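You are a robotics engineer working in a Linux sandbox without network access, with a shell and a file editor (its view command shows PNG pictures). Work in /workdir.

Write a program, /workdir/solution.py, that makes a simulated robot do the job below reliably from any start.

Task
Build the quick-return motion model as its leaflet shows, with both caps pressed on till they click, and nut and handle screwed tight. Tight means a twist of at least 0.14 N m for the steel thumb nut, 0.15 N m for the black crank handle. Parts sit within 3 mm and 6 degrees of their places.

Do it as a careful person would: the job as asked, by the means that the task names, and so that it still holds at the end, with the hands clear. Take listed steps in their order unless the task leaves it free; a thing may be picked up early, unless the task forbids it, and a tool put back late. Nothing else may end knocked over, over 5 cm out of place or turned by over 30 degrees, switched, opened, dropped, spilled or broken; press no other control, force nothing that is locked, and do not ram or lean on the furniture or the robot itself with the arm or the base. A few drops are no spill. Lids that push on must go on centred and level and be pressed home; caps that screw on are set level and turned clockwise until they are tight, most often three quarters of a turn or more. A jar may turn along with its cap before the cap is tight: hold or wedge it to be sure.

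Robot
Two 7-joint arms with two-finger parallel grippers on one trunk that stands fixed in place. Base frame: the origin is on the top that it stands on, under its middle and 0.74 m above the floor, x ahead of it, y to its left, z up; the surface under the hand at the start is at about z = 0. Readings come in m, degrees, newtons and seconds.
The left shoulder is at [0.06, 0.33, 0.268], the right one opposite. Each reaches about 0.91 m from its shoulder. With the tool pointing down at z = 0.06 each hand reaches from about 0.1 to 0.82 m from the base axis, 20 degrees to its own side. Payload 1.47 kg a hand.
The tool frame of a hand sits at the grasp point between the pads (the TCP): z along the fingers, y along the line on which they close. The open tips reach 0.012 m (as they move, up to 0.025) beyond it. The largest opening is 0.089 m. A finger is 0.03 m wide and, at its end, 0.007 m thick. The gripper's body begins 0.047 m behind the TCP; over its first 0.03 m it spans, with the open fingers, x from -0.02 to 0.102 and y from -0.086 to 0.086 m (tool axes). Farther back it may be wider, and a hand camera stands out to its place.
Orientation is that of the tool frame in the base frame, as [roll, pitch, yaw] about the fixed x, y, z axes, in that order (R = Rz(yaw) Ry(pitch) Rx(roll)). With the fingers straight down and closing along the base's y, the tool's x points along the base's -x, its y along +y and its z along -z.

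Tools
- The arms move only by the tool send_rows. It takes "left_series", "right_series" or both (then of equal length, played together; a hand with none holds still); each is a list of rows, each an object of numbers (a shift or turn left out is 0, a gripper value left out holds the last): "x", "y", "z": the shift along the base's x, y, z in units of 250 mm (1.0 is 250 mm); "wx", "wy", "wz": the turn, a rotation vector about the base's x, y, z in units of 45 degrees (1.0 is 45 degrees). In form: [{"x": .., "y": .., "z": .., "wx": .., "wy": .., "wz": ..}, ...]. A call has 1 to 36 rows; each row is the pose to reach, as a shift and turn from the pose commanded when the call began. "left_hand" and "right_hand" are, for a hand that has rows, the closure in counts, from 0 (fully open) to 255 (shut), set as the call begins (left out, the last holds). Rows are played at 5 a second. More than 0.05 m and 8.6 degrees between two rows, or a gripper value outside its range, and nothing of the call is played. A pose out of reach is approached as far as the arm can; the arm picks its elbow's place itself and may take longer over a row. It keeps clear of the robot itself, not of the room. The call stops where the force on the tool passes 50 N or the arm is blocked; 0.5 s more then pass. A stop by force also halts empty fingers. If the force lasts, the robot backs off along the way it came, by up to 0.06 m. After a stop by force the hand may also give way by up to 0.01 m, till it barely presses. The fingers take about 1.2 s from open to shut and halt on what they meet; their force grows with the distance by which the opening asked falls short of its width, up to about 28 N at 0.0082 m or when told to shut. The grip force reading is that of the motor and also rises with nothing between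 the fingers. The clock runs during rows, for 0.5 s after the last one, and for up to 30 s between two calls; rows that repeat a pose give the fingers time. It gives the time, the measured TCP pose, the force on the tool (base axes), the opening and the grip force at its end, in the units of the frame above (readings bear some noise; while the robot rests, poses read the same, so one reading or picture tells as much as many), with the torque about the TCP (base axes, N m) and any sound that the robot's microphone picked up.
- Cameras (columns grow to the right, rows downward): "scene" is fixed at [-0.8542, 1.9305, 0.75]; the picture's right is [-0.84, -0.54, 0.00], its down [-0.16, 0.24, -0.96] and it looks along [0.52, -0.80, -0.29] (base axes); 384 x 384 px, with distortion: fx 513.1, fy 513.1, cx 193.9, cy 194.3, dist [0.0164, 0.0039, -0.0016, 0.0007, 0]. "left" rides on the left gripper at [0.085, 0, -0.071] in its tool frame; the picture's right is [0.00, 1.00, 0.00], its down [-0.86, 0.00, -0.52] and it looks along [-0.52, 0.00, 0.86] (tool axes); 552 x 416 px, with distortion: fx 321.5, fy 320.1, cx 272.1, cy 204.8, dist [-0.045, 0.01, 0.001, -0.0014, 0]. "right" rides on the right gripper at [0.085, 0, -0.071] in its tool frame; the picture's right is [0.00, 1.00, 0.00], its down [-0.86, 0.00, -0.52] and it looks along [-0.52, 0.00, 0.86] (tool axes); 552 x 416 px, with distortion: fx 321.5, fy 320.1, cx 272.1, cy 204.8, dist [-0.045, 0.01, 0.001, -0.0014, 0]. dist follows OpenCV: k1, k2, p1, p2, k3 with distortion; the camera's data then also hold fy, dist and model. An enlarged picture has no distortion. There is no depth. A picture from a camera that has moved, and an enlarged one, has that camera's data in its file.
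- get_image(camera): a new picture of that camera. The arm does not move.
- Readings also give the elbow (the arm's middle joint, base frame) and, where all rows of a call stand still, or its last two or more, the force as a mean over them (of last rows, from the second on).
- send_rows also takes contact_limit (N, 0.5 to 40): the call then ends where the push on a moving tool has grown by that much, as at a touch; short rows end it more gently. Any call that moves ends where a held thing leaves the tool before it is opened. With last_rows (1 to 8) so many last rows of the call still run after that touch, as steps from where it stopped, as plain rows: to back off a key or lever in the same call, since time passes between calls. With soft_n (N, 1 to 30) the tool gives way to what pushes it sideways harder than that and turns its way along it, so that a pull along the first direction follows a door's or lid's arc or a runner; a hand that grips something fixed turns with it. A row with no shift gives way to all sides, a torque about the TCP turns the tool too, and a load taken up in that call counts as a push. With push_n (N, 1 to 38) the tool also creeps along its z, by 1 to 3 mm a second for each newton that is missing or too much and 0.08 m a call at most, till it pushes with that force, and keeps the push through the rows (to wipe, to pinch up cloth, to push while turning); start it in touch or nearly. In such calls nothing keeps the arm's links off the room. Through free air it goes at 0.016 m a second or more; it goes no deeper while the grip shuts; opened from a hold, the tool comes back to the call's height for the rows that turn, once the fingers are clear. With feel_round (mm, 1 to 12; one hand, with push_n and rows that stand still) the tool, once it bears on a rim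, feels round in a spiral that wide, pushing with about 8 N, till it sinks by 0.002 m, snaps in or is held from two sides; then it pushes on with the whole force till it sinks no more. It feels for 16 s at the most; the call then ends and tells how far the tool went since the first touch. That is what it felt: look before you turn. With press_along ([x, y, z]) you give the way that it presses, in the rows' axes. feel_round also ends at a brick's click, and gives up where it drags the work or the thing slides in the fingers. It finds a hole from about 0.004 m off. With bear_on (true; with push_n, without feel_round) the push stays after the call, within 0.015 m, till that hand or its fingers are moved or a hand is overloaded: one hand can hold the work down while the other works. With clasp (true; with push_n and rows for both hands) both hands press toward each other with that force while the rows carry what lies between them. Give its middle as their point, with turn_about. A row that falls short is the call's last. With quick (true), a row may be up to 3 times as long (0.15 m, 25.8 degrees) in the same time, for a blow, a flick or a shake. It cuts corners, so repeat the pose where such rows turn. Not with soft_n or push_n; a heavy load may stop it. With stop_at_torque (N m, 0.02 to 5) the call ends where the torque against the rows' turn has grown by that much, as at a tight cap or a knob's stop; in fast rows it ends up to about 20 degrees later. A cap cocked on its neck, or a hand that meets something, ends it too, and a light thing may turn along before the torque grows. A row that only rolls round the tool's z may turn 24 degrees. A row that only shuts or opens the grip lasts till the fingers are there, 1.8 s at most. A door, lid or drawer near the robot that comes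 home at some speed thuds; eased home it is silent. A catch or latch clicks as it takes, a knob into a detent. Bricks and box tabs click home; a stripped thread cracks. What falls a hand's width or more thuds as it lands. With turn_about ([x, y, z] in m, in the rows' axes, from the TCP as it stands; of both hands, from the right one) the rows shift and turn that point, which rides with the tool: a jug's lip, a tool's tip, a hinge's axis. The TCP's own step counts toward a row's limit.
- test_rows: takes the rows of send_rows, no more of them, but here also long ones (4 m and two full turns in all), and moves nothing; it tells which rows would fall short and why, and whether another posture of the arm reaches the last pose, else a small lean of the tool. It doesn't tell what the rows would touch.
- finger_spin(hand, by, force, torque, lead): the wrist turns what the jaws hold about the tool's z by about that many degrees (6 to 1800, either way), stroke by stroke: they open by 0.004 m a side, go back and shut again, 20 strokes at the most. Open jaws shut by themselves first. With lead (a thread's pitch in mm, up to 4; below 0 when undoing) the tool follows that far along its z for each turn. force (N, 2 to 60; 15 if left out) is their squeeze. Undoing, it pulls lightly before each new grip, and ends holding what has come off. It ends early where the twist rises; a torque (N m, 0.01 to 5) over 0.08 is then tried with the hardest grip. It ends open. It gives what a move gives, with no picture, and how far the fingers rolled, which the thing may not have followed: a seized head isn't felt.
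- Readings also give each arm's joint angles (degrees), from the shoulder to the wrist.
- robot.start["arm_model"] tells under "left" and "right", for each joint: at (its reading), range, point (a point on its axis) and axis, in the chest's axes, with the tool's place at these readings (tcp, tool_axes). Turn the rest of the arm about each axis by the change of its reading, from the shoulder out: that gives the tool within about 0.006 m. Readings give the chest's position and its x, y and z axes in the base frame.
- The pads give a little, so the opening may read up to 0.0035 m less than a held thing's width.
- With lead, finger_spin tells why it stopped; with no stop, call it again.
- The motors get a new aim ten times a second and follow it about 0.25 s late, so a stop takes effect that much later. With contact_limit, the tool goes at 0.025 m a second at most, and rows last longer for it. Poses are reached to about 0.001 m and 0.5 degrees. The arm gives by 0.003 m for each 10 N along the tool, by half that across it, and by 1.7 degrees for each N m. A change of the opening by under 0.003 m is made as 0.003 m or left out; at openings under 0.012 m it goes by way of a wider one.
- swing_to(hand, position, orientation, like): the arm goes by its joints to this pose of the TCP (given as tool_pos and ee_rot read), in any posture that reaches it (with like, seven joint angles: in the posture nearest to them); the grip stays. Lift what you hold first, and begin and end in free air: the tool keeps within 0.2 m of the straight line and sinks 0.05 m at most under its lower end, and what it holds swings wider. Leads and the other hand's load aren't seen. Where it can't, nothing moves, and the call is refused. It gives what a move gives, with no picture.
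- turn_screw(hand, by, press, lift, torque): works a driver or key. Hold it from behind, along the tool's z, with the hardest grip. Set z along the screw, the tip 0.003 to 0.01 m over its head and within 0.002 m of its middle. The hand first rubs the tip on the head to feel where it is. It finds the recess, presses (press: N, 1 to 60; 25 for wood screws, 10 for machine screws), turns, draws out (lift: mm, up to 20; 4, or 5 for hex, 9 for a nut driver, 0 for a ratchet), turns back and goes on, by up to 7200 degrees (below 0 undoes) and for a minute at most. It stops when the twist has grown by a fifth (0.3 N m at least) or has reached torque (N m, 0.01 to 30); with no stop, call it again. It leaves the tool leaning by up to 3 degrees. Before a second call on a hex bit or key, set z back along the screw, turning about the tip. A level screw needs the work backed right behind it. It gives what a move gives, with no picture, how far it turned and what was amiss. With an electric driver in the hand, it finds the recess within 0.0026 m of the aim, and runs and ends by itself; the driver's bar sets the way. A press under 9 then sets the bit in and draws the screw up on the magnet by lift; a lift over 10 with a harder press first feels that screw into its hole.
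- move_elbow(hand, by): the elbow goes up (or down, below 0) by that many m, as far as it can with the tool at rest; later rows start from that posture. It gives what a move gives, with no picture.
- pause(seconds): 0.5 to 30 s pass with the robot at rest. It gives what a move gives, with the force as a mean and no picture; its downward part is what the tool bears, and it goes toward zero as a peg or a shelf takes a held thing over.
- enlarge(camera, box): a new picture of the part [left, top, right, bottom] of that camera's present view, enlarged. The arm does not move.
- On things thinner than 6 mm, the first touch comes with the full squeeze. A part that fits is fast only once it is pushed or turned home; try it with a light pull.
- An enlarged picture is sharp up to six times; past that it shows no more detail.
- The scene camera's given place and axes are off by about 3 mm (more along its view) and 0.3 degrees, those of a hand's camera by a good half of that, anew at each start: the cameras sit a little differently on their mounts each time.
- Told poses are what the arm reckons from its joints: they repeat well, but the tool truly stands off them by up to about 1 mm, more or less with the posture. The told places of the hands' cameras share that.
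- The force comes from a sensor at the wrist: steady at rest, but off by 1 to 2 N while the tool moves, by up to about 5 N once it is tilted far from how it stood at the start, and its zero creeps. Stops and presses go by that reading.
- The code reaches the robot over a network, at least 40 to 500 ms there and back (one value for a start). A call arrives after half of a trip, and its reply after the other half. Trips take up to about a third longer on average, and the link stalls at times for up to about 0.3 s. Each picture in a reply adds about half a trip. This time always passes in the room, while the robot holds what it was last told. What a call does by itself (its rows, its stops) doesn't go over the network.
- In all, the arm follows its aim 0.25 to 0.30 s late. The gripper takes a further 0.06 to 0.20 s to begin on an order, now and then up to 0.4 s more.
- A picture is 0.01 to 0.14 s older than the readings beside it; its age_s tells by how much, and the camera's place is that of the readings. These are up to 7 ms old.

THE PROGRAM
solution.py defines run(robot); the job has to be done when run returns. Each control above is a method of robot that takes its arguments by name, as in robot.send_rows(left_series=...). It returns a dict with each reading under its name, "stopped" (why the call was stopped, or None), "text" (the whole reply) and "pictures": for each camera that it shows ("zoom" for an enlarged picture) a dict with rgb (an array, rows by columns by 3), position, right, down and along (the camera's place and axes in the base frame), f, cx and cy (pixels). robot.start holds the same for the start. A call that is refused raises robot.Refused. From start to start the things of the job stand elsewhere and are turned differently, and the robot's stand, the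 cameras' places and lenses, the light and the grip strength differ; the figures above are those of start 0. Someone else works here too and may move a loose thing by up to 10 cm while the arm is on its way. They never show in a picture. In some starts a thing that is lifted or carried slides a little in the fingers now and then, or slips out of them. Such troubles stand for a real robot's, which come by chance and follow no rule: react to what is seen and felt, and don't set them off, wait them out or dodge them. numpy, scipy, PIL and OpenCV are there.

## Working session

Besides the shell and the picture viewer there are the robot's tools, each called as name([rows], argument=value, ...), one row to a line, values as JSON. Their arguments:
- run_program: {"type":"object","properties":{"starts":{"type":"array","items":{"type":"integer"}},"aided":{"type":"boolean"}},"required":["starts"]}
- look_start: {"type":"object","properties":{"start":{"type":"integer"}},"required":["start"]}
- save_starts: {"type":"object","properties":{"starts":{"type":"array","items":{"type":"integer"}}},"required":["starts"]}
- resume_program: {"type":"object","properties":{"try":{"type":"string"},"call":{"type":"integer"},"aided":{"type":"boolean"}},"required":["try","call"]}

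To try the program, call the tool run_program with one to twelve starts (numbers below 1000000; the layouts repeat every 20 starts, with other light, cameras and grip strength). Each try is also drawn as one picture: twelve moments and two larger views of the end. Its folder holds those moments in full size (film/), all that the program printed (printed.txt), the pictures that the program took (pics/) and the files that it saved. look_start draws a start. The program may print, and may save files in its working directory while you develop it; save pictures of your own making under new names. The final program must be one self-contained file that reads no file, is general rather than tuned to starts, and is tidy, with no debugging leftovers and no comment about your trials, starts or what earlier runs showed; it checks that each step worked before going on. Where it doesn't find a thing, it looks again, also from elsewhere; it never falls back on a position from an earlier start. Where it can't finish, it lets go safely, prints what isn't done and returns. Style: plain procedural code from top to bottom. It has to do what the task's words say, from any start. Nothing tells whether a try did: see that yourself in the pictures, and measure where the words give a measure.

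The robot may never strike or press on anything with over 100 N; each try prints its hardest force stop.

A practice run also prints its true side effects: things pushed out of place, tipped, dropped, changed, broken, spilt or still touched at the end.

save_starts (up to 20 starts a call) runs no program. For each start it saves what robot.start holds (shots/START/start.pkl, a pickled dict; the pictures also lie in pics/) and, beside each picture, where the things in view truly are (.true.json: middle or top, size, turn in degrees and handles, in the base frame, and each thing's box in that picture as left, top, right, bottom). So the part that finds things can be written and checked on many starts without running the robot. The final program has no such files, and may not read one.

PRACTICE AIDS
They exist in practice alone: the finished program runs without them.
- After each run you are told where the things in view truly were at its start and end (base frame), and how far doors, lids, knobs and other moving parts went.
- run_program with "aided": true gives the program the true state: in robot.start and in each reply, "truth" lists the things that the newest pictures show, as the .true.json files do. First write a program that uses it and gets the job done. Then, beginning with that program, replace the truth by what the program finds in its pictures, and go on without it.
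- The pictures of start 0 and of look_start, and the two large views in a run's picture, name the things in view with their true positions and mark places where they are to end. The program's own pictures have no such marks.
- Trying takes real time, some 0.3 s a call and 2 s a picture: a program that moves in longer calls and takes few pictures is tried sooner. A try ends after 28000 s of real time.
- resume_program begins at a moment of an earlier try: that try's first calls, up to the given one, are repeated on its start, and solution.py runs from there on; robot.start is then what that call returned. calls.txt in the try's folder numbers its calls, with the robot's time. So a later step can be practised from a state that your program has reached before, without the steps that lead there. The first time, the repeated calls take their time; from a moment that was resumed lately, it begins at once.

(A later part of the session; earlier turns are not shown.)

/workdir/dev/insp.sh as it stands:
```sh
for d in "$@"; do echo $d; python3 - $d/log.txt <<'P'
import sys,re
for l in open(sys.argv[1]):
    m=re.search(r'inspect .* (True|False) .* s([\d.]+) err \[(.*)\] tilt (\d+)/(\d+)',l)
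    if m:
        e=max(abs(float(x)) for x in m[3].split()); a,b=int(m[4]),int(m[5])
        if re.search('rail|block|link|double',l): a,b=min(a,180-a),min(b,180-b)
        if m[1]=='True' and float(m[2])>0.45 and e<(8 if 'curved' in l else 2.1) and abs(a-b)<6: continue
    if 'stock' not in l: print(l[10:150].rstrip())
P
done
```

run_program(starts=[6,7,8,9,10,11,12], aided=true)

```text
start 6: the program ran to its end; ended at 143 s after 106 calls; force stops 0; side effects: none; picture: runs/018_start6/film.png
truly, at the start (base frame, m): motion board middle [0.326, -0.194, 0.028], turned -94.0 degrees; blue crank wheel middle [0.185, 0.075, 0.026], turned -57.0 degrees; orange timing pin middle [0.525, 0.114, 0.018], turned 64.0 degrees; yellow slotted arm middle [0.491, 0.215, 0.023], turned -16.0 degrees; brass slide block middle [0.296, 0.137, 0.013], turned 161.0 degrees; guide rail middle [0.291, -0.449, 0.015], turned -94.0 degrees; guide rail middle [0.351, -0.482, 0.015], turned 87.0 degrees; green ram middle [0.226, -0.501, 0.03], turned -170.0 degrees; black link middle [0.266, -0.626, 0.021], turned -4.0 degrees; curved red arrow middle [0.47, -0.541, 0.014], turned 92.0 degrees; double red arrow middle [0.187, -0.627, 0.013], turned 176.0 degrees; white push cap middle [0.237, 0.165, 0.015], turned 71.0 degrees; white push cap middle [0.321, 0.187, 0.015], turned -130.0 degrees; steel thumb nut middle [0.394, 0.082, 0.015], turned -173.0 degrees; black crank handle middle [0.352, 0.002, 0.019], turned 14.0 degrees; parts board middle [0.356, 0.125, 0.014], turned -90.0 degrees
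truly, at the end (base frame, m): motion board middle [0.326, -0.194, 0.028], turned -94.0 degrees; blue crank wheel middle [0.185, 0.075, 0.026], turned -57.0 degrees; orange timing pin middle [0.525, 0.114, 0.018], turned 64.0 degrees; yellow slotted arm middle [0.491, 0.215, 0.023], turned -16.0 degrees; brass slide block middle [0.296, 0.137, 0.013], turned 161.0 degrees; guide rail middle [0.291, -0.449, 0.015], turned -94.0 degrees; guide rail middle [0.351, -0.482, 0.015], turned 87.0 degrees; green ram middle [0.226, -0.501, 0.03], turned -170.0 degrees; black link middle [0.266, -0.626, 0.021], turned -4.0 degrees; curved red arrow middle [0.47, -0.541, 0.014], turned 92.0 degrees; double red arrow middle [0.187, -0.627, 0.013], turned 176.0 degrees; white push cap middle [0.237, 0.165, 0.015], turned 71.0 degrees; white push cap middle [0.321, 0.187, 0.015], turned -130.0 degrees; steel thumb nut middle [0.394, 0.082, 0.015], turned -173.0 degrees; black crank handle middle [0.352, 0.002, 0.019], turned 14.0 degrees; parts board middle [0.356, 0.125, 0.014], turned -90.0 degrees

start 7: the program ran to its end; ended at 124 s after 107 calls; force stops 0; side effects: none; picture: runs/018_start7/film.png
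truly, at the start (base frame, m): motion board middle [0.322, -0.041, 0.028], turned -173.0 degrees; blue crank wheel middle [0.187, 0.228, 0.027], turned 158.0 degrees; orange timing pin middle [0.454, 0.215, 0.026], turned -177.0 degrees; yellow slotted arm middle [0.24, 0.428, 0.02], turned -1.0 degrees; brass slide block middle [0.403, 0.172, 0.013], turned -77.0 degrees; guide rail middle [0.355, -0.493, 0.013], turned 111.0 degrees; guide rail middle [0.284, -0.303, 0.015], turned -90.0 degrees; black link middle [0.271, -0.433, 0.021], turned 0.0 degrees; curved red arrow middle [0.413, -0.355, 0.014], turned -128.0 degrees; double red arrow middle [0.519, -0.454, 0.013], turned -12.0 degrees; white push cap middle [0.461, 0.395, 0.015], turned 174.0 degrees; white push cap middle [0.303, 0.27, 0.015], turned -31.0 degrees; steel thumb nut middle [0.399, 0.333, 0.015], turned -64.0 degrees; black crank handle middle [0.474, 0.346, 0.019], turned -71.0 degrees; parts board middle [0.356, -0.355, 0.009], turned -90.0 degrees; motion model leaflet middle [0.622, 0.019, 0.133], turned -93.0 degrees
truly, at the end (base frame, m): motion board middle [0.322, -0.041, 0.028], turned -173.0 degrees; blue crank wheel middle [0.187, 0.228, 0.027], turned 158.0 degrees; orange timing pin middle [0.454, 0.215, 0.026], turned -177.0 degrees; yellow slotted arm middle [0.24, 0.428, 0.02], turned -1.0 degrees; brass slide block middle [0.403, 0.172, 0.013], turned -77.0 degrees; guide rail middle [0.355, -0.493, 0.013], turned 111.0 degrees; guide rail middle [0.284, -0.303, 0.015], turned -90.0 degrees; green ram middle [0.185, -0.361, 0.027], turned 89.0 degrees; black link middle [0.271, -0.433, 0.021], turned 0.0 degrees; curved red arrow middle [0.413, -0.355, 0.014],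 turned -128.0 degrees; double red arrow middle [0.519, -0.454, 0.013], turned -12.0 degrees; white push cap middle [0.461, 0.395, 0.015], turned 174.0 degrees; white push cap middle [0.303, 0.27, 0.015], turned -31.0 degrees; steel thumb nut middle [0.399, 0.333, 0.015], turned -64.0 degrees; black crank handle middle [0.474, 0.346, 0.019], turned -71.0 degrees; parts board middle [0.317, 0.3, 0.014], turned -95.0 degrees

start 8: the program ran to its end; ended at 190 s after 130 calls; force stops 0; side effects: none; picture: runs/018_start8/film.png
truly, at the start (base frame, m): motion board middle [0.254, -0.035, 0.028], turned -178.0 degrees; blue crank wheel middle [0.291, 0.273, 0.027], turned 97.0 degrees; orange timing pin middle [0.278, 0.196, 0.026], turned 25.0 degrees; yellow slotted arm middle [0.356, 0.363, 0.03], turned 0.0 degrees; brass slide block middle [0.459, 0.415, 0.009], turned -155.0 degrees; guide rail middle [0.268, -0.254, 0.015], turned -91.0 degrees; guide rail middle [0.187, -0.341, 0.015], turned -33.0 degrees; green ram middle [0.472, -0.475, 0.03], turned 32.0 degrees; black link middle [0.251, -0.432, 0.021], turned -1.0 degrees; curved red arrow middle [0.438, -0.272, 0.014], turned -133.0 degrees; double red arrow middle [0.362, -0.399, 0.014], turned -91.0 degrees; white push cap middle [0.505, 0.334, 0.015], turned -172.0 degrees; white push cap middle [0.167, 0.206, 0.007], turned -71.0 degrees; steel thumb nut middle [0.236, 0.162, 0.015], turned -43.0 degrees; black crank handle middle [0.453, 0.278, 0.019], turned -33.0 degrees; parts board middle [0.356, 0.275, 0.014], turned -90.0 degrees
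truly, at the end (base frame, m): motion board middle [0.254, -0.035, 0.028], turned -178.0 degrees; blue crank wheel middle [0.291, 0.273, 0.027], turned 97.0 degrees; orange timing pin middle [0.278, 0.196, 0.026], turned 25.0 degrees; yellow slotted arm middle [0.356, 0.363, 0.03], turned 0.0 degrees; brass slide block middle [0.459, 0.415, 0.009], turned -155.0 degrees; guide rail middle [0.268, -0.254, 0.015], turned -91.0 degrees; guide rail middle [0.187, -0.341, 0.015], turned -33.0 degrees; green ram middle [0.472, -0.475, 0.03], turned 32.0 degrees; black link middle [0.251, -0.432, 0.021], turned -1.0 degrees; curved red arrow middle [0.438, -0.272, 0.014], turned -133.0 degrees; double red arrow middle [0.362, -0.399, 0.014], turned -91.0 degrees; white push cap middle [0.505, 0.334, 0.015], turned -172.0 degrees; white push cap middle [0.167, 0.206, 0.007], turned -71.0 degrees; steel thumb nut middle [0.236, 0.162, 0.015], turned -43.0 degrees; black crank handle middle [0.453, 0.278, 0.019], turned -33.0 degrees; parts board middle [0.338, -0.355, 0.009], turned -91.0 degrees

start 9: the program ran to its end; ended at 148 s after 107 calls; force stops 0; side effects: none; picture: runs/018_start9/film.png
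truly, at the start (base frame, m): motion board middle [0.311, -0.19, 0.028], turned -90.0 degrees; blue crank wheel middle [0.191, 0.096, 0.027], turned 121.0 degrees; orange timing pin middle [0.404, 0.033, 0.026], turned 38.0 degrees; yellow slotted arm middle [0.38, 0.188, 0.02], turned -71.0 degrees; brass slide block middle [0.406, -0.004, 0.013], turned -75.0 degrees; guide rail middle [0.387, -0.641, 0.014], turned 162.0 degrees; guide rail middle [0.356, -0.401, 0.015], turned 63.0 degrees; green ram middle [0.298, -0.629, 0.03], turned 136.0 degrees; black link middle [0.271, -0.583, 0.021], turned 0.0 degrees; curved red arrow middle [0.408, -0.507, 0.014], turned 39.0 degrees; double red arrow middle [0.497, -0.588, 0.014], turned 13.0 degrees; white push cap middle [0.497, 0.054, 0.015], turned -131.0 degrees; white push cap middle [0.475, 0.206, 0.015], turned 60.0 degrees; steel thumb nut middle [0.383, 0.069, 0.015], turned 15.0 degrees; black crank handle middle [0.515, 0.151, 0.019], turned 178.0 degrees; parts board middle [0.356, 0.125, 0.014], turned -90.0 degrees
truly, at the end (base frame, m): motion board middle [0.311, -0.19, 0.028], turned -90.0 degrees; blue crank wheel middle [0.191, 0.096, 0.027], turned 121.0 degrees; orange timing pin middle [0.404, 0.033, 0.026], turned 38.0 degrees; yellow slotted arm middle [0.38, 0.188, 0.02], turned -71.0 degrees; brass slide block middle [0.406, -0.004, 0.013], turned -75.0 degrees; guide rail middle [0.387, -0.641, 0.014], turned 162.0 degrees; guide rail middle [0.356, -0.401, 0.015], turned 63.0 degrees; green ram middle [0.298, -0.629, 0.03], turned 136.0 degrees; black link middle [0.271, -0.583, 0.021], turned 0.0 degrees; curved red arrow middle [0.408, -0.507, 0.014], turned 39.0 degrees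; double red arrow middle [0.497, -0.588, 0.014], turned 13.0 degrees; white push cap middle [0.497, 0.054, 0.015], turned -131.0 degrees; white push cap middle [0.475, 0.206, 0.015], turned 60.0 degrees; steel thumb nut middle [0.383, 0.069, 0.015], turned 15.0 degrees; black crank handle middle [0.515, 0.151, 0.019], turned 178.0 degrees; parts board middle [0.356, 0.125, 0.014], turned -90.0 degrees

start 10: the program ran to its end; ended at 161 s after 109 calls; force stops 0; side effects: none; picture: runs/018_start10/film.png
truly, at the start (base frame, m): motion board middle [0.246, -0.111, 0.028], turned 0.0 degrees; blue crank wheel middle [0.228, 0.209, 0.027], turned -38.0 degrees; orange timing pin middle [0.349, 0.282, 0.026], turned 86.0 degrees; yellow slotted arm middle [0.514, 0.269, 0.022], turned -3.0 degrees; brass slide block middle [0.528, 0.216, 0.01], turned -85.0 degrees; guide rail middle [0.213, -0.388, 0.015], turned 63.0 degrees; guide rail middle [0.495, -0.481, 0.015], turned -89.0 degrees; green ram middle [0.204, -0.451, 0.03], turned -90.0 degrees; black link middle [0.271, -0.533, 0.021], turned 0.0 degrees; curved red arrow middle [0.512, -0.399, 0.014], turned -15.0 degrees; double red arrow middle [0.369, -0.403, 0.014], turned -96.0 degrees; white push cap middle [0.186, 0.097, 0.007], turned -67.0 degrees; white push cap middle [0.346, 0.227, 0.015], turned 114.0 degrees; steel thumb nut middle [0.366, 0.121, 0.015], turned -101.0 degrees; black crank handle middle [0.295, 0.106, 0.019], turned -46.0 degrees; parts board middle [0.356, 0.175, 0.014], turned -90.0 degrees
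truly, at the end (base frame, m): motion board middle [0.246, -0.111, 0.028], turned 0.0 degrees; blue crank wheel middle [0.228, 0.209, 0.027], turned -38.0 degrees; orange timing pin middle [0.349, 0.282, 0.026], turned 86.0 degrees; yellow slotted arm middle [0.514, 0.269, 0.022], turned -3.0 degrees; brass slide block middle [0.528, 0.216, 0.01], turned -85.0 degrees; guide rail middle [0.213, -0.388, 0.015], turned 63.0 degrees; guide rail middle [0.495, -0.481, 0.015], turned -89.0 degrees; green ram middle [0.204, -0.451, 0.03], turned -90.0 degrees; black link middle [0.271, -0.533, 0.021], turned 0.0 degrees; curved red arrow middle [0.512, -0.399, 0.014], turned -15.0 degrees; double red arrow middle [0.369, -0.403, 0.014], turned -96.0 degrees; white push cap middle [0.186, 0.097, 0.007], turned -67.0 degrees; white push cap middle [0.346, 0.227, 0.015], turned 114.0 degrees; steel thumb nut middle [0.366, 0.121, 0.015], turned -101.0 degrees; black crank handle middle [0.295, 0.106, 0.019], turned -46.0 degrees; parts board middle [0.356, 0.175, 0.014], turned -90.0 degrees

start 11: the program ran to its end; ended at 121 s after 107 calls; force stops 0; side effects: none; picture: runs/018_start11/film.png
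truly, at the start (base frame, m): motion board middle [0.302, -0.085, 0.028], turned -92.0 degrees; blue crank wheel middle [0.243, 0.171, 0.027], turned -85.0 degrees; orange timing pin middle [0.458, 0.182, 0.026], turned 171.0 degrees; yellow slotted arm middle [0.247, 0.285, 0.02], turned 16.0 degrees; brass slide block middle [0.5, 0.252, 0.01], turned -131.0 degrees; guide rail middle [0.23, -0.327, 0.015], turned -81.0 degrees; guide rail middle [0.207, -0.434, 0.015], turned -39.0 degrees; green ram middle [0.406, -0.263, 0.016], turned 117.0 degrees; black link middle [0.233, -0.526, 0.021], turned 5.0 degrees; curved red arrow middle [0.322, -0.409, 0.014], turned 55.0 degrees; double red arrow middle [0.416, -0.522, 0.014], turned 21.0 degrees; white push cap middle [0.349, 0.186, 0.015], turned 68.0 degrees; white push cap middle [0.24, 0.256, 0.015], turned 58.0 degrees; steel thumb nut middle [0.238, 0.362, 0.015], turned -121.0 degrees; black crank handle middle [0.344, 0.384, 0.015], turned -176.0 degrees; motion model leaflet middle [0.61, -0.136, 0.133], turned -85.0 degrees
truly, at the end (base frame, m): motion board middle [0.302, -0.085, 0.028], turned -92.0 degrees; blue crank wheel middle [0.243, 0.171, 0.027], turned -85.0 degrees; orange timing pin middle [0.458, 0.182, 0.026], turned 171.0 degrees; yellow slotted arm middle [0.247, 0.285, 0.02], turned 16.0 degrees; brass slide block middle [0.5, 0.252, 0.01], turned -131.0 degrees; guide rail middle [0.23, -0.327, 0.015], turned -81.0 degrees; guide rail middle [0.207, -0.434, 0.015], turned -39.0 degrees; green ram middle [0.406, -0.263, 0.016], turned 117.0 degrees; black link middle [0.233, -0.526, 0.021], turned 5.0 degrees; curved red arrow middle [0.322, -0.409, 0.014], turned 55.0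 degrees; double red arrow middle [0.416, -0.522, 0.014], turned 21.0 degrees; white push cap middle [0.349, 0.186, 0.015], turned 68.0 degrees; white push cap middle [0.24, 0.256, 0.015], turned 58.0 degrees; steel thumb nut middle [0.238, 0.362, 0.015], turned -121.0 degrees; black crank handle middle [0.344, 0.384, 0.015], turned -176.0 degrees; parts board middle [0.311, -0.442, 0.009], turned -85.0 degrees

start 12: the program ran to its end; ended at 154 s after 110 calls; force stops 0; side effects: none; picture: runs/018_start12/film.png
truly, at the start (base frame, m): motion board middle [0.321, 0.157, 0.028], turned -90.0 degrees; blue crank wheel middle [0.187, 0.447, 0.027], turned -133.0 degrees; orange timing pin middle [0.257, 0.535, 0.026], turned 159.0 degrees; yellow slotted arm middle [0.219, 0.587, 0.025], turned 176.0 degrees; brass slide block middle [0.482, 0.467, 0.013], turned 153.0 degrees; guide rail middle [0.192, -0.172, 0.015], turned -2.0 degrees; guide rail middle [0.338, -0.325, 0.013], turned -114.0 degrees; green ram middle [0.393, -0.237, 0.03], turned -50.0 degrees; black link middle [0.263, -0.265, 0.021], turned 3.0 degrees; curved red arrow middle [0.287, -0.178, 0.014], turned -54.0 degrees; double red arrow middle [0.238, -0.073, 0.014], turned 94.0 degrees; white push cap middle [0.467, 0.58, 0.015], turned -134.0 degrees; white push cap middle [0.443, 0.436, 0.015], turned -25.0 degrees; steel thumb nut middle [0.403, 0.568, 0.015], turned 125.0 degrees; black crank handle middle [0.372, 0.475, 0.019], turned 164.0 degrees; motion model leaflet middle [0.629, 0.204, 0.133], turned -90.0 degrees
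truly, at the end (base frame, m): motion board middle [0.321, 0.157, 0.028], turned -90.0 degrees; blue crank wheel middle [0.187, 0.447, 0.027], turned -133.0 degrees; orange timing pin middle [0.257, 0.535, 0.026], turned 159.0 degrees; yellow slotted arm middle [0.219, 0.587, 0.025], turned 176.0 degrees; brass slide block middle [0.482, 0.467, 0.013], turned 153.0 degrees; guide rail middle [0.192, -0.172, 0.015], turned -2.0 degrees; guide rail middle [0.338, -0.325, 0.013], turned -114.0 degrees; green ram middle [0.393, -0.237, 0.03], turned -50.0 degrees; black link middle [0.263, -0.265, 0.021], turned 3.0 degrees; curved red arrow middle [0.287, -0.178, 0.014], turned -54.0 degrees; double red arrow middle [0.238, -0.073, 0.014], turned 94.0 degrees; white push cap middle [0.467, 0.58, 0.015], turned -134.0 degrees; white push cap middle [0.443, 0.436, 0.015], turned -25.0 degrees; steel thumb nut middle [0.403, 0.568, 0.015], turned 125.0 degrees; black crank handle middle [0.372, 0.475, 0.019], turned 164.0 degrees; parts board middle [0.333, 0.522, 0.014], turned -91.0 degrees
```

```bash
cd /workdir/runs; bash ../dev/insp.sh 018_*
```

```text
018_start10
END real 201 cpu 40 rss 484
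018_start11
SURVEY MISSED link [ 232. -527.   21.] [ 210.2 -450.7   24.7]
END real 177 cpu 42 rss 492
018_start12
 inspect slotted arm True [221.1 587.5  23.4] s0.47 err [ 2.1  0.5 -1.6] tilt 8/9 cpu 1.6
SURVEY MISSED link [ 263. -265.   21.] [ 203.8 -154.3   19.9]
SURVEY MISSED guide rail [ 192. -172.   15.] [ 302.9 -309.6   15.7]
END real 195 cpu 39 rss 491
018_start6
 inspect slotted arm True [489.  215.1  24.4] s0.45 err [-2.   0.1  1.4] tilt 6/7 cpu 2.3
 inspect push cap True [320.5 186.9  15. ] s0.61 err [-0.5 -0.1 -0. ] tilt 6/0 cpu 0.7
SURVEY MISSED push cap [237. 165.  15.] [394.3  79.3  26.3]
SURVEY MISSED thumb nut [394.  82.  15.] [ 227.2 -353.    10.5]
END real 192 cpu 40 rss 490
018_start7
END real 181 cpu 39 rss 494
018_start8
SURVEY MISSED push cap [167. 206.   7.] [237.8 160.4  25.5]
 inspect push cap True [166.6 206.3   5.6] s0.44 err [-0.4  0.3 -1.4] tilt 180/180 cpu 0.6
SURVEY MISSED thumb nut [236. 162.  15.] [169.6 206.6   8.3]
END real 234 cpu 55 rss 656
018_start9
SURVEY MISSED push cap [475. 206.  15.] [384.8  68.   23. ]
SURVEY MISSED thumb nut [383.  69.  15.] [ 228.  -351.    23.9]
END real 197 cpu 39 rss 497
```

```bash
cd /workdir; ls; wc -l src/*; cat dev/conf.py
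```

```text
__pycache__
data
dev
mont.py
pics
runs
shots
solution.py
src
start0
tab.py
v
   217 src/10_geom.py
   130 src/20_parts.py
   139 src/30_fit.py
   307 src/35_search.py
   192 src/40_arm.py
   131 src/45_travel.py
   122 src/50_look.py
   211 src/55_stock.py
   165 src/60_grasp.py
   112 src/65_handle.py
   224 src/70_job.py
  1950 total
def run(robot):
    cell=new_cell(robot); take_stock(cell)
    s=int(os.getcwd().split('start')[-1])%20; ts=json.load(open('/workdir/data/truth%d.json'%s)); used=[]
    for th in cell.things[:14]:
        tr=[t for t in ts if TN.get(t['name']) is th.kind and t not in used]
        if not tr: say('no truth',th.kind.name); continue
        t=min(tr,key=lambda t:0 if th.pose is None else np.linalg.norm(np.array(t['centre'])*1000-middle_of(th))); used.append(t); c=np.array(t['centre'])*1000
        if th.pose is None or np.linalg.norm(c-middle_of(th))>15:
            say('SURVEY MISSED',th.kind.name,c,None if th.pose is None else middle_of(th)); R=turn(Z,t['yaw']); th.pose=pose(c-R@th.kind.model.centre,R)
        inspect(cell,th)
    checkpoint(cell,'final.pkl')
import json
```

```bash
cd /workdir; cat src/10*; cat src/20*
```

```text
"""Builds the quick-return motion model. Lengths are in mm, angles in degrees, poses are 4 x 4 matrices."""
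import bisect
import functools
import itertools
from types import SimpleNamespace

import cv2
import numpy as np
from scipy.spatial import cKDTree
from scipy.spatial.transform import Rotation

X, Y, Z = np.eye(3)
CROSSES = np.cross(np.eye(3)[:, None], np.eye(3)).transpose(0, 2, 1)


class Record(SimpleNamespace):
    """Named values; two records are equal only if they are the same one."""
    __eq__, __ne__, __hash__ = object.__eq__, object.__ne__, object.__hash__


# ---------------------------------------------------------------- poses

def unit(v):
    v = np.asarray(v, float)
    return v / np.maximum(np.linalg.norm(v, axis=-1, keepdims=True), 1e-12)


def cross_matrix(vectors):
    """The matrices that take the cross product with the vectors."""
    return np.tensordot(vectors, CROSSES, 1)


def turn(axis, angle):
    """The rotation about the axis; or, for several axes and angles, the rotations."""
    cross, angle = cross_matrix(unit(axis)), np.radians(angle)[..., None, None]
    return np.eye(3) + np.sin(angle) * cross + (1 - np.cos(angle)) * cross @ cross


def pose(position=(0, 0, 0), axes=np.eye(3)):
    result = np.eye(4)
    result[:3, :3], result[:3, 3] = axes, position
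    return result


def inverse(frame):
    return pose(-frame[:3, :3].T @ frame[:3, 3], frame[:3, :3].T)


def place(frame, points):
    return np.asarray(points, float) @ frame[:3, :3].T + frame[:3, 3]


def shifted(frame, shift):
    return pose(frame[:3, 3] + shift, frame[:3, :3])


def turned_about(frame, point, rotation):
    return pose(point + rotation @ (frame[:3, 3] - point), rotation @ frame[:3, :3])


def angle_between(a, b):
    return float(np.degrees(np.arccos(np.clip(unit(a) @ unit(b), -1, 1))))


def turn_size(rotation):
    return float(np.degrees(np.arccos(np.clip((np.trace(rotation) - 1) / 2, -1, 1))))


def turn_onto(a, b):
    """The smallest rotation that takes direction a to direction b."""
    axis = np.cross(a, b)
    if np.linalg.norm(axis) < 1e-9:
        axis = np.cross(a, X if abs(a[0]) < 0.9 else Y)
    return turn(axis, angle_between(a, b))


def heading(direction):
    return float(np.degrees(np.arctan2(direction[1], direction[0])))


# ---------------------------------------------------------------- shapes

def arc(centre, radius, first, last, count):
    angles = np.radians(np.linspace(first, last, count))
    return np.c_[centre[0] + radius * np.cos(angles), centre[1] + radius * np.sin(angles)]


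def rectangle(length, width, radius=0.0):
    """A counter-clockwise outline with rounded corners."""
    x, y = length / 2 - radius + 1e-3, width / 2 - radius + 1e-3
    count = 1 if radius == 0 else 4 if radius < 3 else 9
    corners = [(x, y), (-x, y), (-x, -y), (x, -y)]
    return np.vstack([arc(c, radius, 90 * i, 90 * i + 90, count) for i, c in enumerate(corners)])


def bevelled(bottom, top, bevel, grow=0.0):
    return [(grow - bevel, bottom), (grow, bottom + bevel), (grow, top - bevel), (grow - bevel, top)]


def solid(outline, profile, colour, at=(0, 0), ends=(-1, 1), hole=False):
    """An outline swept along z. The profile lists (growth, z); without an outline the growth is a radius.

    ends tells which way the faces look that adjoin the first and the last ring.
    """
    body = Record(profile=np.array(profile, float), colour=colour, at=np.array(at, float), ends=ends, hole=hole,
                  round=outline is None)
    if body.round:
        count = 96 if body.profile[:, 0].max() > 20 else 48 if body.profile[:, 0].max() > 5 else 24
        body.corners = np.zeros((count, 2))
        body.sides = arc((0, 0), 1, 180 / count, 360 + 180 / count, count + 1)[:-1]
    else:
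        body.corners = np.array(outline, float)
        body.sides = unit(np.roll(body.corners, -1, 0) - body.corners) @ [[0, -1], [1, 0]]
        body.origin = body.corners.min(0) - 3
        body.grid = max(0.1, np.ptp(body.corners, axis=0).max() / 1000)
        size = np.ceil((body.corners.max(0) + 3 - body.origin) / body.grid).astype(int)
        filled = np.zeros(size[::-1], np.uint8)
        cv2.fillPoly(filled, [np.round((body.corners - body.origin) / body.grid * 16).astype(np.int32)], 1, shift=4)
        body.distance = body.grid * (cv2.distanceTransform(1 - filled, cv2.DIST_L2, 5)
                                     - cv2.distanceTransform(filled, cv2.DIST_L2, 5) + filled)
    before = np.roll(body.sides, 1, 0)
    body.mitre = (body.sides + before) / (1 + (body.sides * before).sum(1, keepdims=True))
    return body


def peg(radius, bottom, top, at=(0, 0), bevel=1.0):
    return solid(None, [(radius, bottom), (radius, top - bevel), (radius - bevel, top)], "steel", at, (1, 1))


def bore(radius, bottom, top, at=(0, 0), bevel=0.3):
    return solid(None, bevelled(bottom, top, bevel, 0) * np.array([-1, 1]) + [radius, 0], None, at, hole=True)


def within(body, points, margin):
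    """Which points lie inside the body, grown by the margin."""
    z = points[..., 2]
    found = (z > body.profile[0, 1] - margin) & (z < body.profile[-1, 1] + margin)
    flat = points[found][:, :2] - body.at
    if body.round:
        distance = np.hypot(flat[:, 0], flat[:, 1])
    else:
        cell = np.clip(np.round((flat - body.origin) / body.grid), 0, np.array(body.distance.shape[::-1]) - 1)
        distance = body.distance[cell[:, 1].astype(int), cell[:, 0].astype(int)]
    found[found] = distance < np.interp(z[found], body.profile[:, 1], body.profile[:, 0]) + margin
    return found


def inside(bodies, points, margin=0.0):
    found = np.zeros(points.shape[:-1], bool)
    for body in bodies:
        if not body.hole:
            found |= within(body, points, margin)
    for body in bodies:
        if body.hole:
            found &= ~within(body, points, -margin + 0.02)
    return found


def spread(starts, ends, step):
    """Points along segments, with the number of each point's segment and the length that it stands for."""
    lengths = np.linalg.norm(ends - starts, axis=1)
    counts = np.where(lengths > 0.01, np.maximum(np.round(lengths / step), 1), 0).astype(int)
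    index = np.repeat(np.arange(len(starts)), counts)
    share = (np.arange(len(index)) - (np.cumsum(counts) - counts)[index] + 0.5) / counts[index]
    return starts[index] + share[:, None] * (ends - starts)[index], index, lengths[index] / counts[index]


def edges_and_skin(body, step):
    """Rows of (point, tangent, two face normals, length) along the edges, and of (point, normal) on the faces."""
    count, edges, skin = len(body.corners), [], []
    rings = [np.c_[body.at + body.corners + grow * body.mitre, np.full(count, z)] for grow, z in body.profile]
    faces = [np.tile(Z * body.ends[0], (count, 1))]
    for grow, rise in np.diff(body.profile, axis=0):
        faces.append(unit(np.c_[rise * body.sides, np.full(count, -grow)]) * (-1 if body.hole else 1))
    faces.append(np.tile(Z * body.ends[1], (count, 1)))
    for k, ring in enumerate(rings):
        ahead = np.roll(ring, -1, 0)
        points, i, length = spread(ring, ahead, step)
        edges.append(np.c_[points, unit(ahead - ring)[i], faces[k][i], faces[k + 1][i], length])
        if k + 1 < len(rings):
            upper = rings[k + 1]
            points, i, length = spread(ring, upper, step)
            edges.append(np.c_[points, unit(upper - ring)[i], faces[k + 1][i], faces[k + 1][i - 1], length])
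            levels = max(1, round(np.linalg.norm(upper - ring, axis=1).mean() / step))
            for share in (np.arange(levels) + 0.5) / levels:
                level = ring + share * (upper - ring)
                points, i, length = spread(level, np.roll(level, -1, 0), step)
                keep = np.diff(np.floor(np.cumsum(length) / step), prepend=0) > 0
                skin.append(np.c_[points, faces[k + 1][i]][keep])
    for ring, sign, end in ((rings[0], -1, body.ends[0]), (rings[-1], 1, body.ends[1])):
        if sign == end and not body.hole:
            spans = [np.arange(lo + step / 3, hi, step) for lo, hi in zip(ring.min(0)[:2], ring.max(0)[:2])]
            points = np.array(np.meshgrid(*spans, [ring[0, 2]])).reshape(3, -1).T
            points = points[within(body, points - 0.01 * sign * Z, 0.0)]
            skin.append(np.c_[points, np.tile(Z * sign, (len(points), 1))])
    return np.vstack(edges), np.vstack(skin)


def shape(bodies, step):
    """A model to fit to pictures and to check for collisions."""
    edges, skin, coloured = [], [], []
    for body in bodies:
        e, s = edges_and_skin(body, step)
        e = e[~inside(bodies, e[:, :3] + 0.3 * unit(e[:, 6:9] + e[:, 9:12]))]
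        s = s[~inside(bodies, s[:, :3] + 0.3 * s[:, 3:]) & inside(bodies, s[:, :3] - 0.3 * s[:, 3:])]
        e = e[np.abs(e[:, 5]) < 0.9] if body.hole and body.round else e
        edges.append(e)
        skin.append(s)
        coloured += [body.colour == bodies[0].colour] * len(s)
    edges, skin = np.vstack(edges), np.vstack(skin)
    low, high = edges[:, :3].min(0), edges[:, :3].max(0)
    return Record(bodies=bodies, colour=bodies[0].colour, step=step, bounds=np.array([low, high]),
                  centre=(low + high) / 2,
                  radius=float(np.linalg.norm(edges[:, :3] - (low + high) / 2, axis=1).max()),
                  edge=edges[:, :3], tangent=edges[:, 3:6], face_a=edges[:, 6:9], face_b=edges[:, 9:12],
                  length=edges[:, 12], crease=(edges[:, 6:9] * edges[:, 9:12]).sum(1) < 0.88,
                  skin=skin[:, :3], normal=skin[:, 3:], coloured=np.array(coloured))
# ---------------------------------------------------------------- the kit

BOARD_TOP, TRAY_TOP = 16.0, 8.0
AXLE, PIVOT, TIMING_HOLE = np.array([-30.0, 32.0]), np.array([-130.0, 32.0]), np.array([-30.0, -1.0])
CRANK, ARM_LENGTH, LINK_LENGTH = 22.0, 205.0, 75.0
RAM_TRACK, RAIL_TRACKS, RAIL_MIDDLE, ARROW_PLACE = 84.0, (64.5, 103.5), -36.0, (136.0, -36.0)
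WHEEL_LEVEL, ARM_LEVEL, LINK_LEVEL = 19.0, 37.0, 46.0


def stud(bottom, shoulder, top, at):
    return solid(None, [(4, bottom), (4, shoulder - 0.5), (3.5, shoulder), (3, shoulder + 0.01), (3, top - 1), (2, top)],
                 "steel", at, (1, 1))


def polar(radius, angle, centre=(0, 0)):
    return arc(centre, radius, angle, angle, 1)[0]


def board_bodies():
    rail_pegs = [(x, RAIL_MIDDLE + y) for x in RAIL_TRACKS for y in (-48, 48)]
    arrow_pegs = [np.add(ARROW_PLACE, (0, y)) for y in (-22, 22)] + [polar(64, a, AXLE) for a in (-125, -80)]
    return [solid(rectangle(316, 212, 4), [(0, 0), (0, BOARD_TOP - 0.6), (-0.6, BOARD_TOP)], "white"),
            solid(None, [(12, BOARD_TOP), (12, WHEEL_LEVEL)], "black", AXLE, (1, 1)), peg(4, WHEEL_LEVEL, 35, AXLE),
            solid(None, [(13, BOARD_TOP), (13, ARM_LEVEL - 0.3), (12.7, ARM_LEVEL)], "black", PIVOT, (1, 1)),
            stud(ARM_LEVEL, 46, 56, PIVOT),
            solid(None, [(3.15, 6), (3.15, BOARD_TOP - 0.3), (3.45, BOARD_TOP)], None, TIMING_HOLE, (1, 1), True),
            *[peg(3, BOARD_TOP, 28, at) for at in rail_pegs], *[peg(2.5, BOARD_TOP, 25, at) for at in arrow_pegs]]


def wheel_bodies():
    return [solid(None, bevelled(0, 8, 0.4, 44), "blue"),
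            solid(rectangle(46, 24, 12), [(0, 8), (0, 17.7), (-0.3, 18)], "blue", (CRANK / 2, 0), (1, 1)),
            stud(18, 28, 38, (CRANK, 0)), bore(4.25, 0, 18), bore(3.25, 0, 8, (-33, 0))]


def arm_bodies():
    half = np.vstack([arc((ARM_LENGTH, 0), 10, 0, 90, 7), [(144, 10)], arc((137, 10.5), 7, 0, 90, 5),
                      arc((70, 10.5), 7, 90, 180, 5), [(63, 10)], arc((0, 0), 10, 90, 180, 7)])
    return [solid(np.vstack([half, half[-2:0:-1] * (1, -1)]), bevelled(0, 8, 0.4), "yellow"),
            peg(3, 8, 23, (ARM_LENGTH, 0)), bore(4.25, 0, 8, bevel=0.4),
            solid(rectangle(67, 20.8), bevelled(0, 8, -0.4), None, (103.5, 0), hole=True)]


def block_bodies():
    lower = [(-1.3, 0), (-1, 0.3), (-1, 1.3), (-0.4, 1.31), (0, 1.7)]
    return [solid(rectangle(20, 20), lower + [(grow, 10 - z) for grow, z in lower[::-1]], "brass"), bore(4.28, 0, 10)]


def double_arrow_bodies():
    half = np.array([(54, 0), (32, 14), (32, 6.5), (-32, 6.5), (-32, 14)])
    return [solid(np.vstack([half, -half]), bevelled(0, 12, 0.3), "red"), *[bore(2.8, 0, 12, (x, 0)) for x in (-22, 22)]]


def curved_arrow_bodies():
    outline = np.vstack([arc((0, 0), 70.5, -135, -68.7, 16), polar(78.2, -68.7), polar(66.3, -47.3), polar(49.8, -68.7),
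                         arc((0, 0), 57.5, -68.7, -135, 16)])
    return [solid(outline, bevelled(0, 12, 0.3), "red"), *[bore(2.8, 0, 12, polar(64, a)) for a in (-125, -80)]]


def faces(width, length, bottom, top, at=(0, 0), angle=0.0, cost=0.0):
    """Two opposite faces that the fingers can take; they run along the x axis of the frame."""
    spots = np.meshgrid(np.linspace(-length / 2, length / 2, 7), [0], np.linspace(-0.45, 0.45, 9) * (top - bottom))
    return Record(frame=pose((*at, (bottom + top) / 2), turn(Z, angle)), width=width, length=length, cost=cost,
                  height=top - bottom, spots=np.reshape(spots, (3, -1)).T)


def round_faces(radius, bottom, top):
    return [faces(2 * radius, 0, bottom, top, angle=angle) for angle in range(0, 180, 15)]


def kind(name, bodies, step, grips=(), spins=1, flips=False, rests=((X, 0),), fixed=False):
    """A kind of thing. spins: in how many ways it looks the same when turned about z (0 for a round thing);
    flips: it is the same upside down; rests: the turns that lay it on a side on which it can rest."""
    model = shape(bodies, step)
    turns = [turn(Z, 360 / (spins or 24) * i) for i in range(spins or 24)]
    turns += [turn(X, 180) @ rotation for rotation in turns if flips]
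    points = np.vstack([model.edge[model.crease], model.skin])
    slab = np.array([model.bounds[0], (*model.bounds[1, :2], bodies[0].profile[-1, 1])]) if model.radius > 150 else None
    if slab is not None:
        points = points[(points[:, 2] > slab[1, 2] + 0.1) | (np.arange(len(points)) < model.crease.sum())]
    cloud = points[np.unique(np.floor(points / 1.6), axis=0, return_index=True)[1]]
    return Record(name=name, model=model, grips=grips, spins=spins, flips=flips, fixed=fixed, slab=slab, cloud=cloud,
                  rests=[turn(*rest) for rest in rests], grasps=None,
                  alike=[turned_about(np.eye(4), model.centre * flips, rotation) for rotation in turns])


FACE_OR_SIDE, EITHER_FACE, ANY_WAY = ((X, 0), (X, 90)), ((X, 0), (X, 180)), ((X, 0), (X, 90), (X, 180))
BOARD = kind("motion board", board_bodies(), 1.5, fixed=True)
TRAY = kind("parts board", [solid(rectangle(260, 320), [(0, 0), (0, TRAY_TOP - 0.8), (-0.8, TRAY_TOP)], "sky")], 3.0, spins=2, fixed=True)
REST = kind("wooden rest", [solid(rectangle(28, 8), [(0, 0), (0, 10)], "wood")], 1.0, spins=2, fixed=True)
HOLDER = kind("pin holder", [solid(None, [(8, 0), (8, 19)], "wood"), bore(3.5, 0, 19)], 1.0, spins=0, fixed=True)
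TRAY_FITTINGS = ([(HOLDER, (92, -1.7)), (REST, (-87.3, 73.3)), (REST, (-87.3, -76.7))],
                 [(REST, (78, -62)), (REST, (78, -108))])
LEAFLET_WIDTH, LEAFLET_LEAN = 420.0, 27.0
WHEEL = kind("crank wheel", wheel_bodies(), 1.5, [faces(24, 22, 8, 18, (CRANK / 2, 0))], rests=EITHER_FACE)
PIN = kind("timing pin", [solid(None, [(8, 19), (8, 34), (7, 35)], "orange"),
                          solid(None, [(1.8, 0), (3, 1.2), (3, 19)], "steel", ends=(-1, -1))],
           0.7, round_faces(8, 19, 34), spins=0, rests=ANY_WAY)
ARM = kind("slotted arm", arm_bodies(), 1.5,
           [faces(35, 28, 0, 8, (x, 0), cost=cost) for x, cost in ((103, 0.1), (86, 0), (121, 0.3))]
           + [faces(20, 28, 0, 8, (x, 0), cost=cost) for x, cost in ((42, 0.4), (164, 0.9))], rests=EITHER_FACE)
BLOCK = kind("slide block", block_bodies(), 0.7, [faces(20, 19, 1.5, 8.5, angle=a) for a in (0, 90)],
             spins=4, flips=True, rests=FACE_OR_SIDE)
RAIL = kind("guide rail", [solid(rectangle(128, 12, 1), bevelled(0, 14, 0.5), "steel"),
                           *[bore(3.2, 0, 14, (x, 0), 0.5) for x in (-48, 48)]],
            1.0, [faces(12, 28, 0, 14, (x, 0), cost=abs(x) / 40) for x in (0, -18, 18, -36, 36)], spins=2, flips=True,
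            rests=FACE_OR_SIDE)
RAM = kind("ram", [solid(rectangle(44, 26), [(-0.3, 0), (0, 0.3), (0, 29.2), (-0.8, 30)], "green"), peg(3, 30, 44)],
           1.0, [faces(26, 28, 14, 29), faces(44, 25, 14, 29, angle=90, cost=0.3)], spins=2,
           rests=((X, 0), (X, 90), (Y, 90)))
LINK = kind("link", [solid(rectangle(93, 18, 9), bevelled(0, 6, 0.4), "black"),
                     *[bore(3.3, 0, 6, (x, 0), 0.4) for x in (-LINK_LENGTH / 2, LINK_LENGTH / 2)]],
            1.0, [faces(18, 28, 0, 6, (x, 0), cost=abs(x) / 20) for x in (0, -4, 4, -14, 14)], spins=2, flips=True)
CAP = kind("push cap", [solid(None, [(7.5, 0), (8, 0.5), (8, 11.5), (6.5, 13)], "white"),
                        solid(None, [(3.7, 0), (3.1, 0.6), (3.1, 9)], None, ends=(-1, -1), hole=True)],
           0.7, round_faces(8, 0.5, 11.5), spins=0, rests=ANY_WAY)
NUT = kind("thumb nut", [solid(None, bevelled(3, 13, 0.3, 10.7), "steel"),
                         solid(None, [(7, 0), (7.5, 0.5), (7.5, 3)], "steel", ends=(-1, -1)), bore(3.3, 0, 13, bevel=0.7)],
           0.7, round_faces(10.7, 3, 13), spins=0, rests=ANY_WAY)
HANDLE = kind("crank handle", [solid(None, [(12.6, 0), (12.9, 0.3), (12.9, 10.8), (12.4, 11.1), (12.4, 19), (9.4, 22)],
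                                     "black"),
                               solid(None, [(3.9, 0), (3.3, 0.6), (3.3, 12)], None, ends=(-1, -1), hole=True)],
              0.7, round_faces(12.9, 0.5, 19), spins=0, rests=ANY_WAY)
DOUBLE_ARROW = kind("double arrow", double_arrow_bodies(), 1.0,
                    [faces(13, 28, 0, 12, (x, 0), cost=abs(x) / 30) for x in (0, -12, 12)], spins=2, flips=True)
CURVED_ARROW = kind("curved arrow", curved_arrow_bodies(), 1.0,
                    [faces(14.6, 28, 0, 12, polar(63.2, a), a + 90, abs(a + 100) / 40) for a in range(-120, -85, 5)],
                    rests=EITHER_FACE)
```

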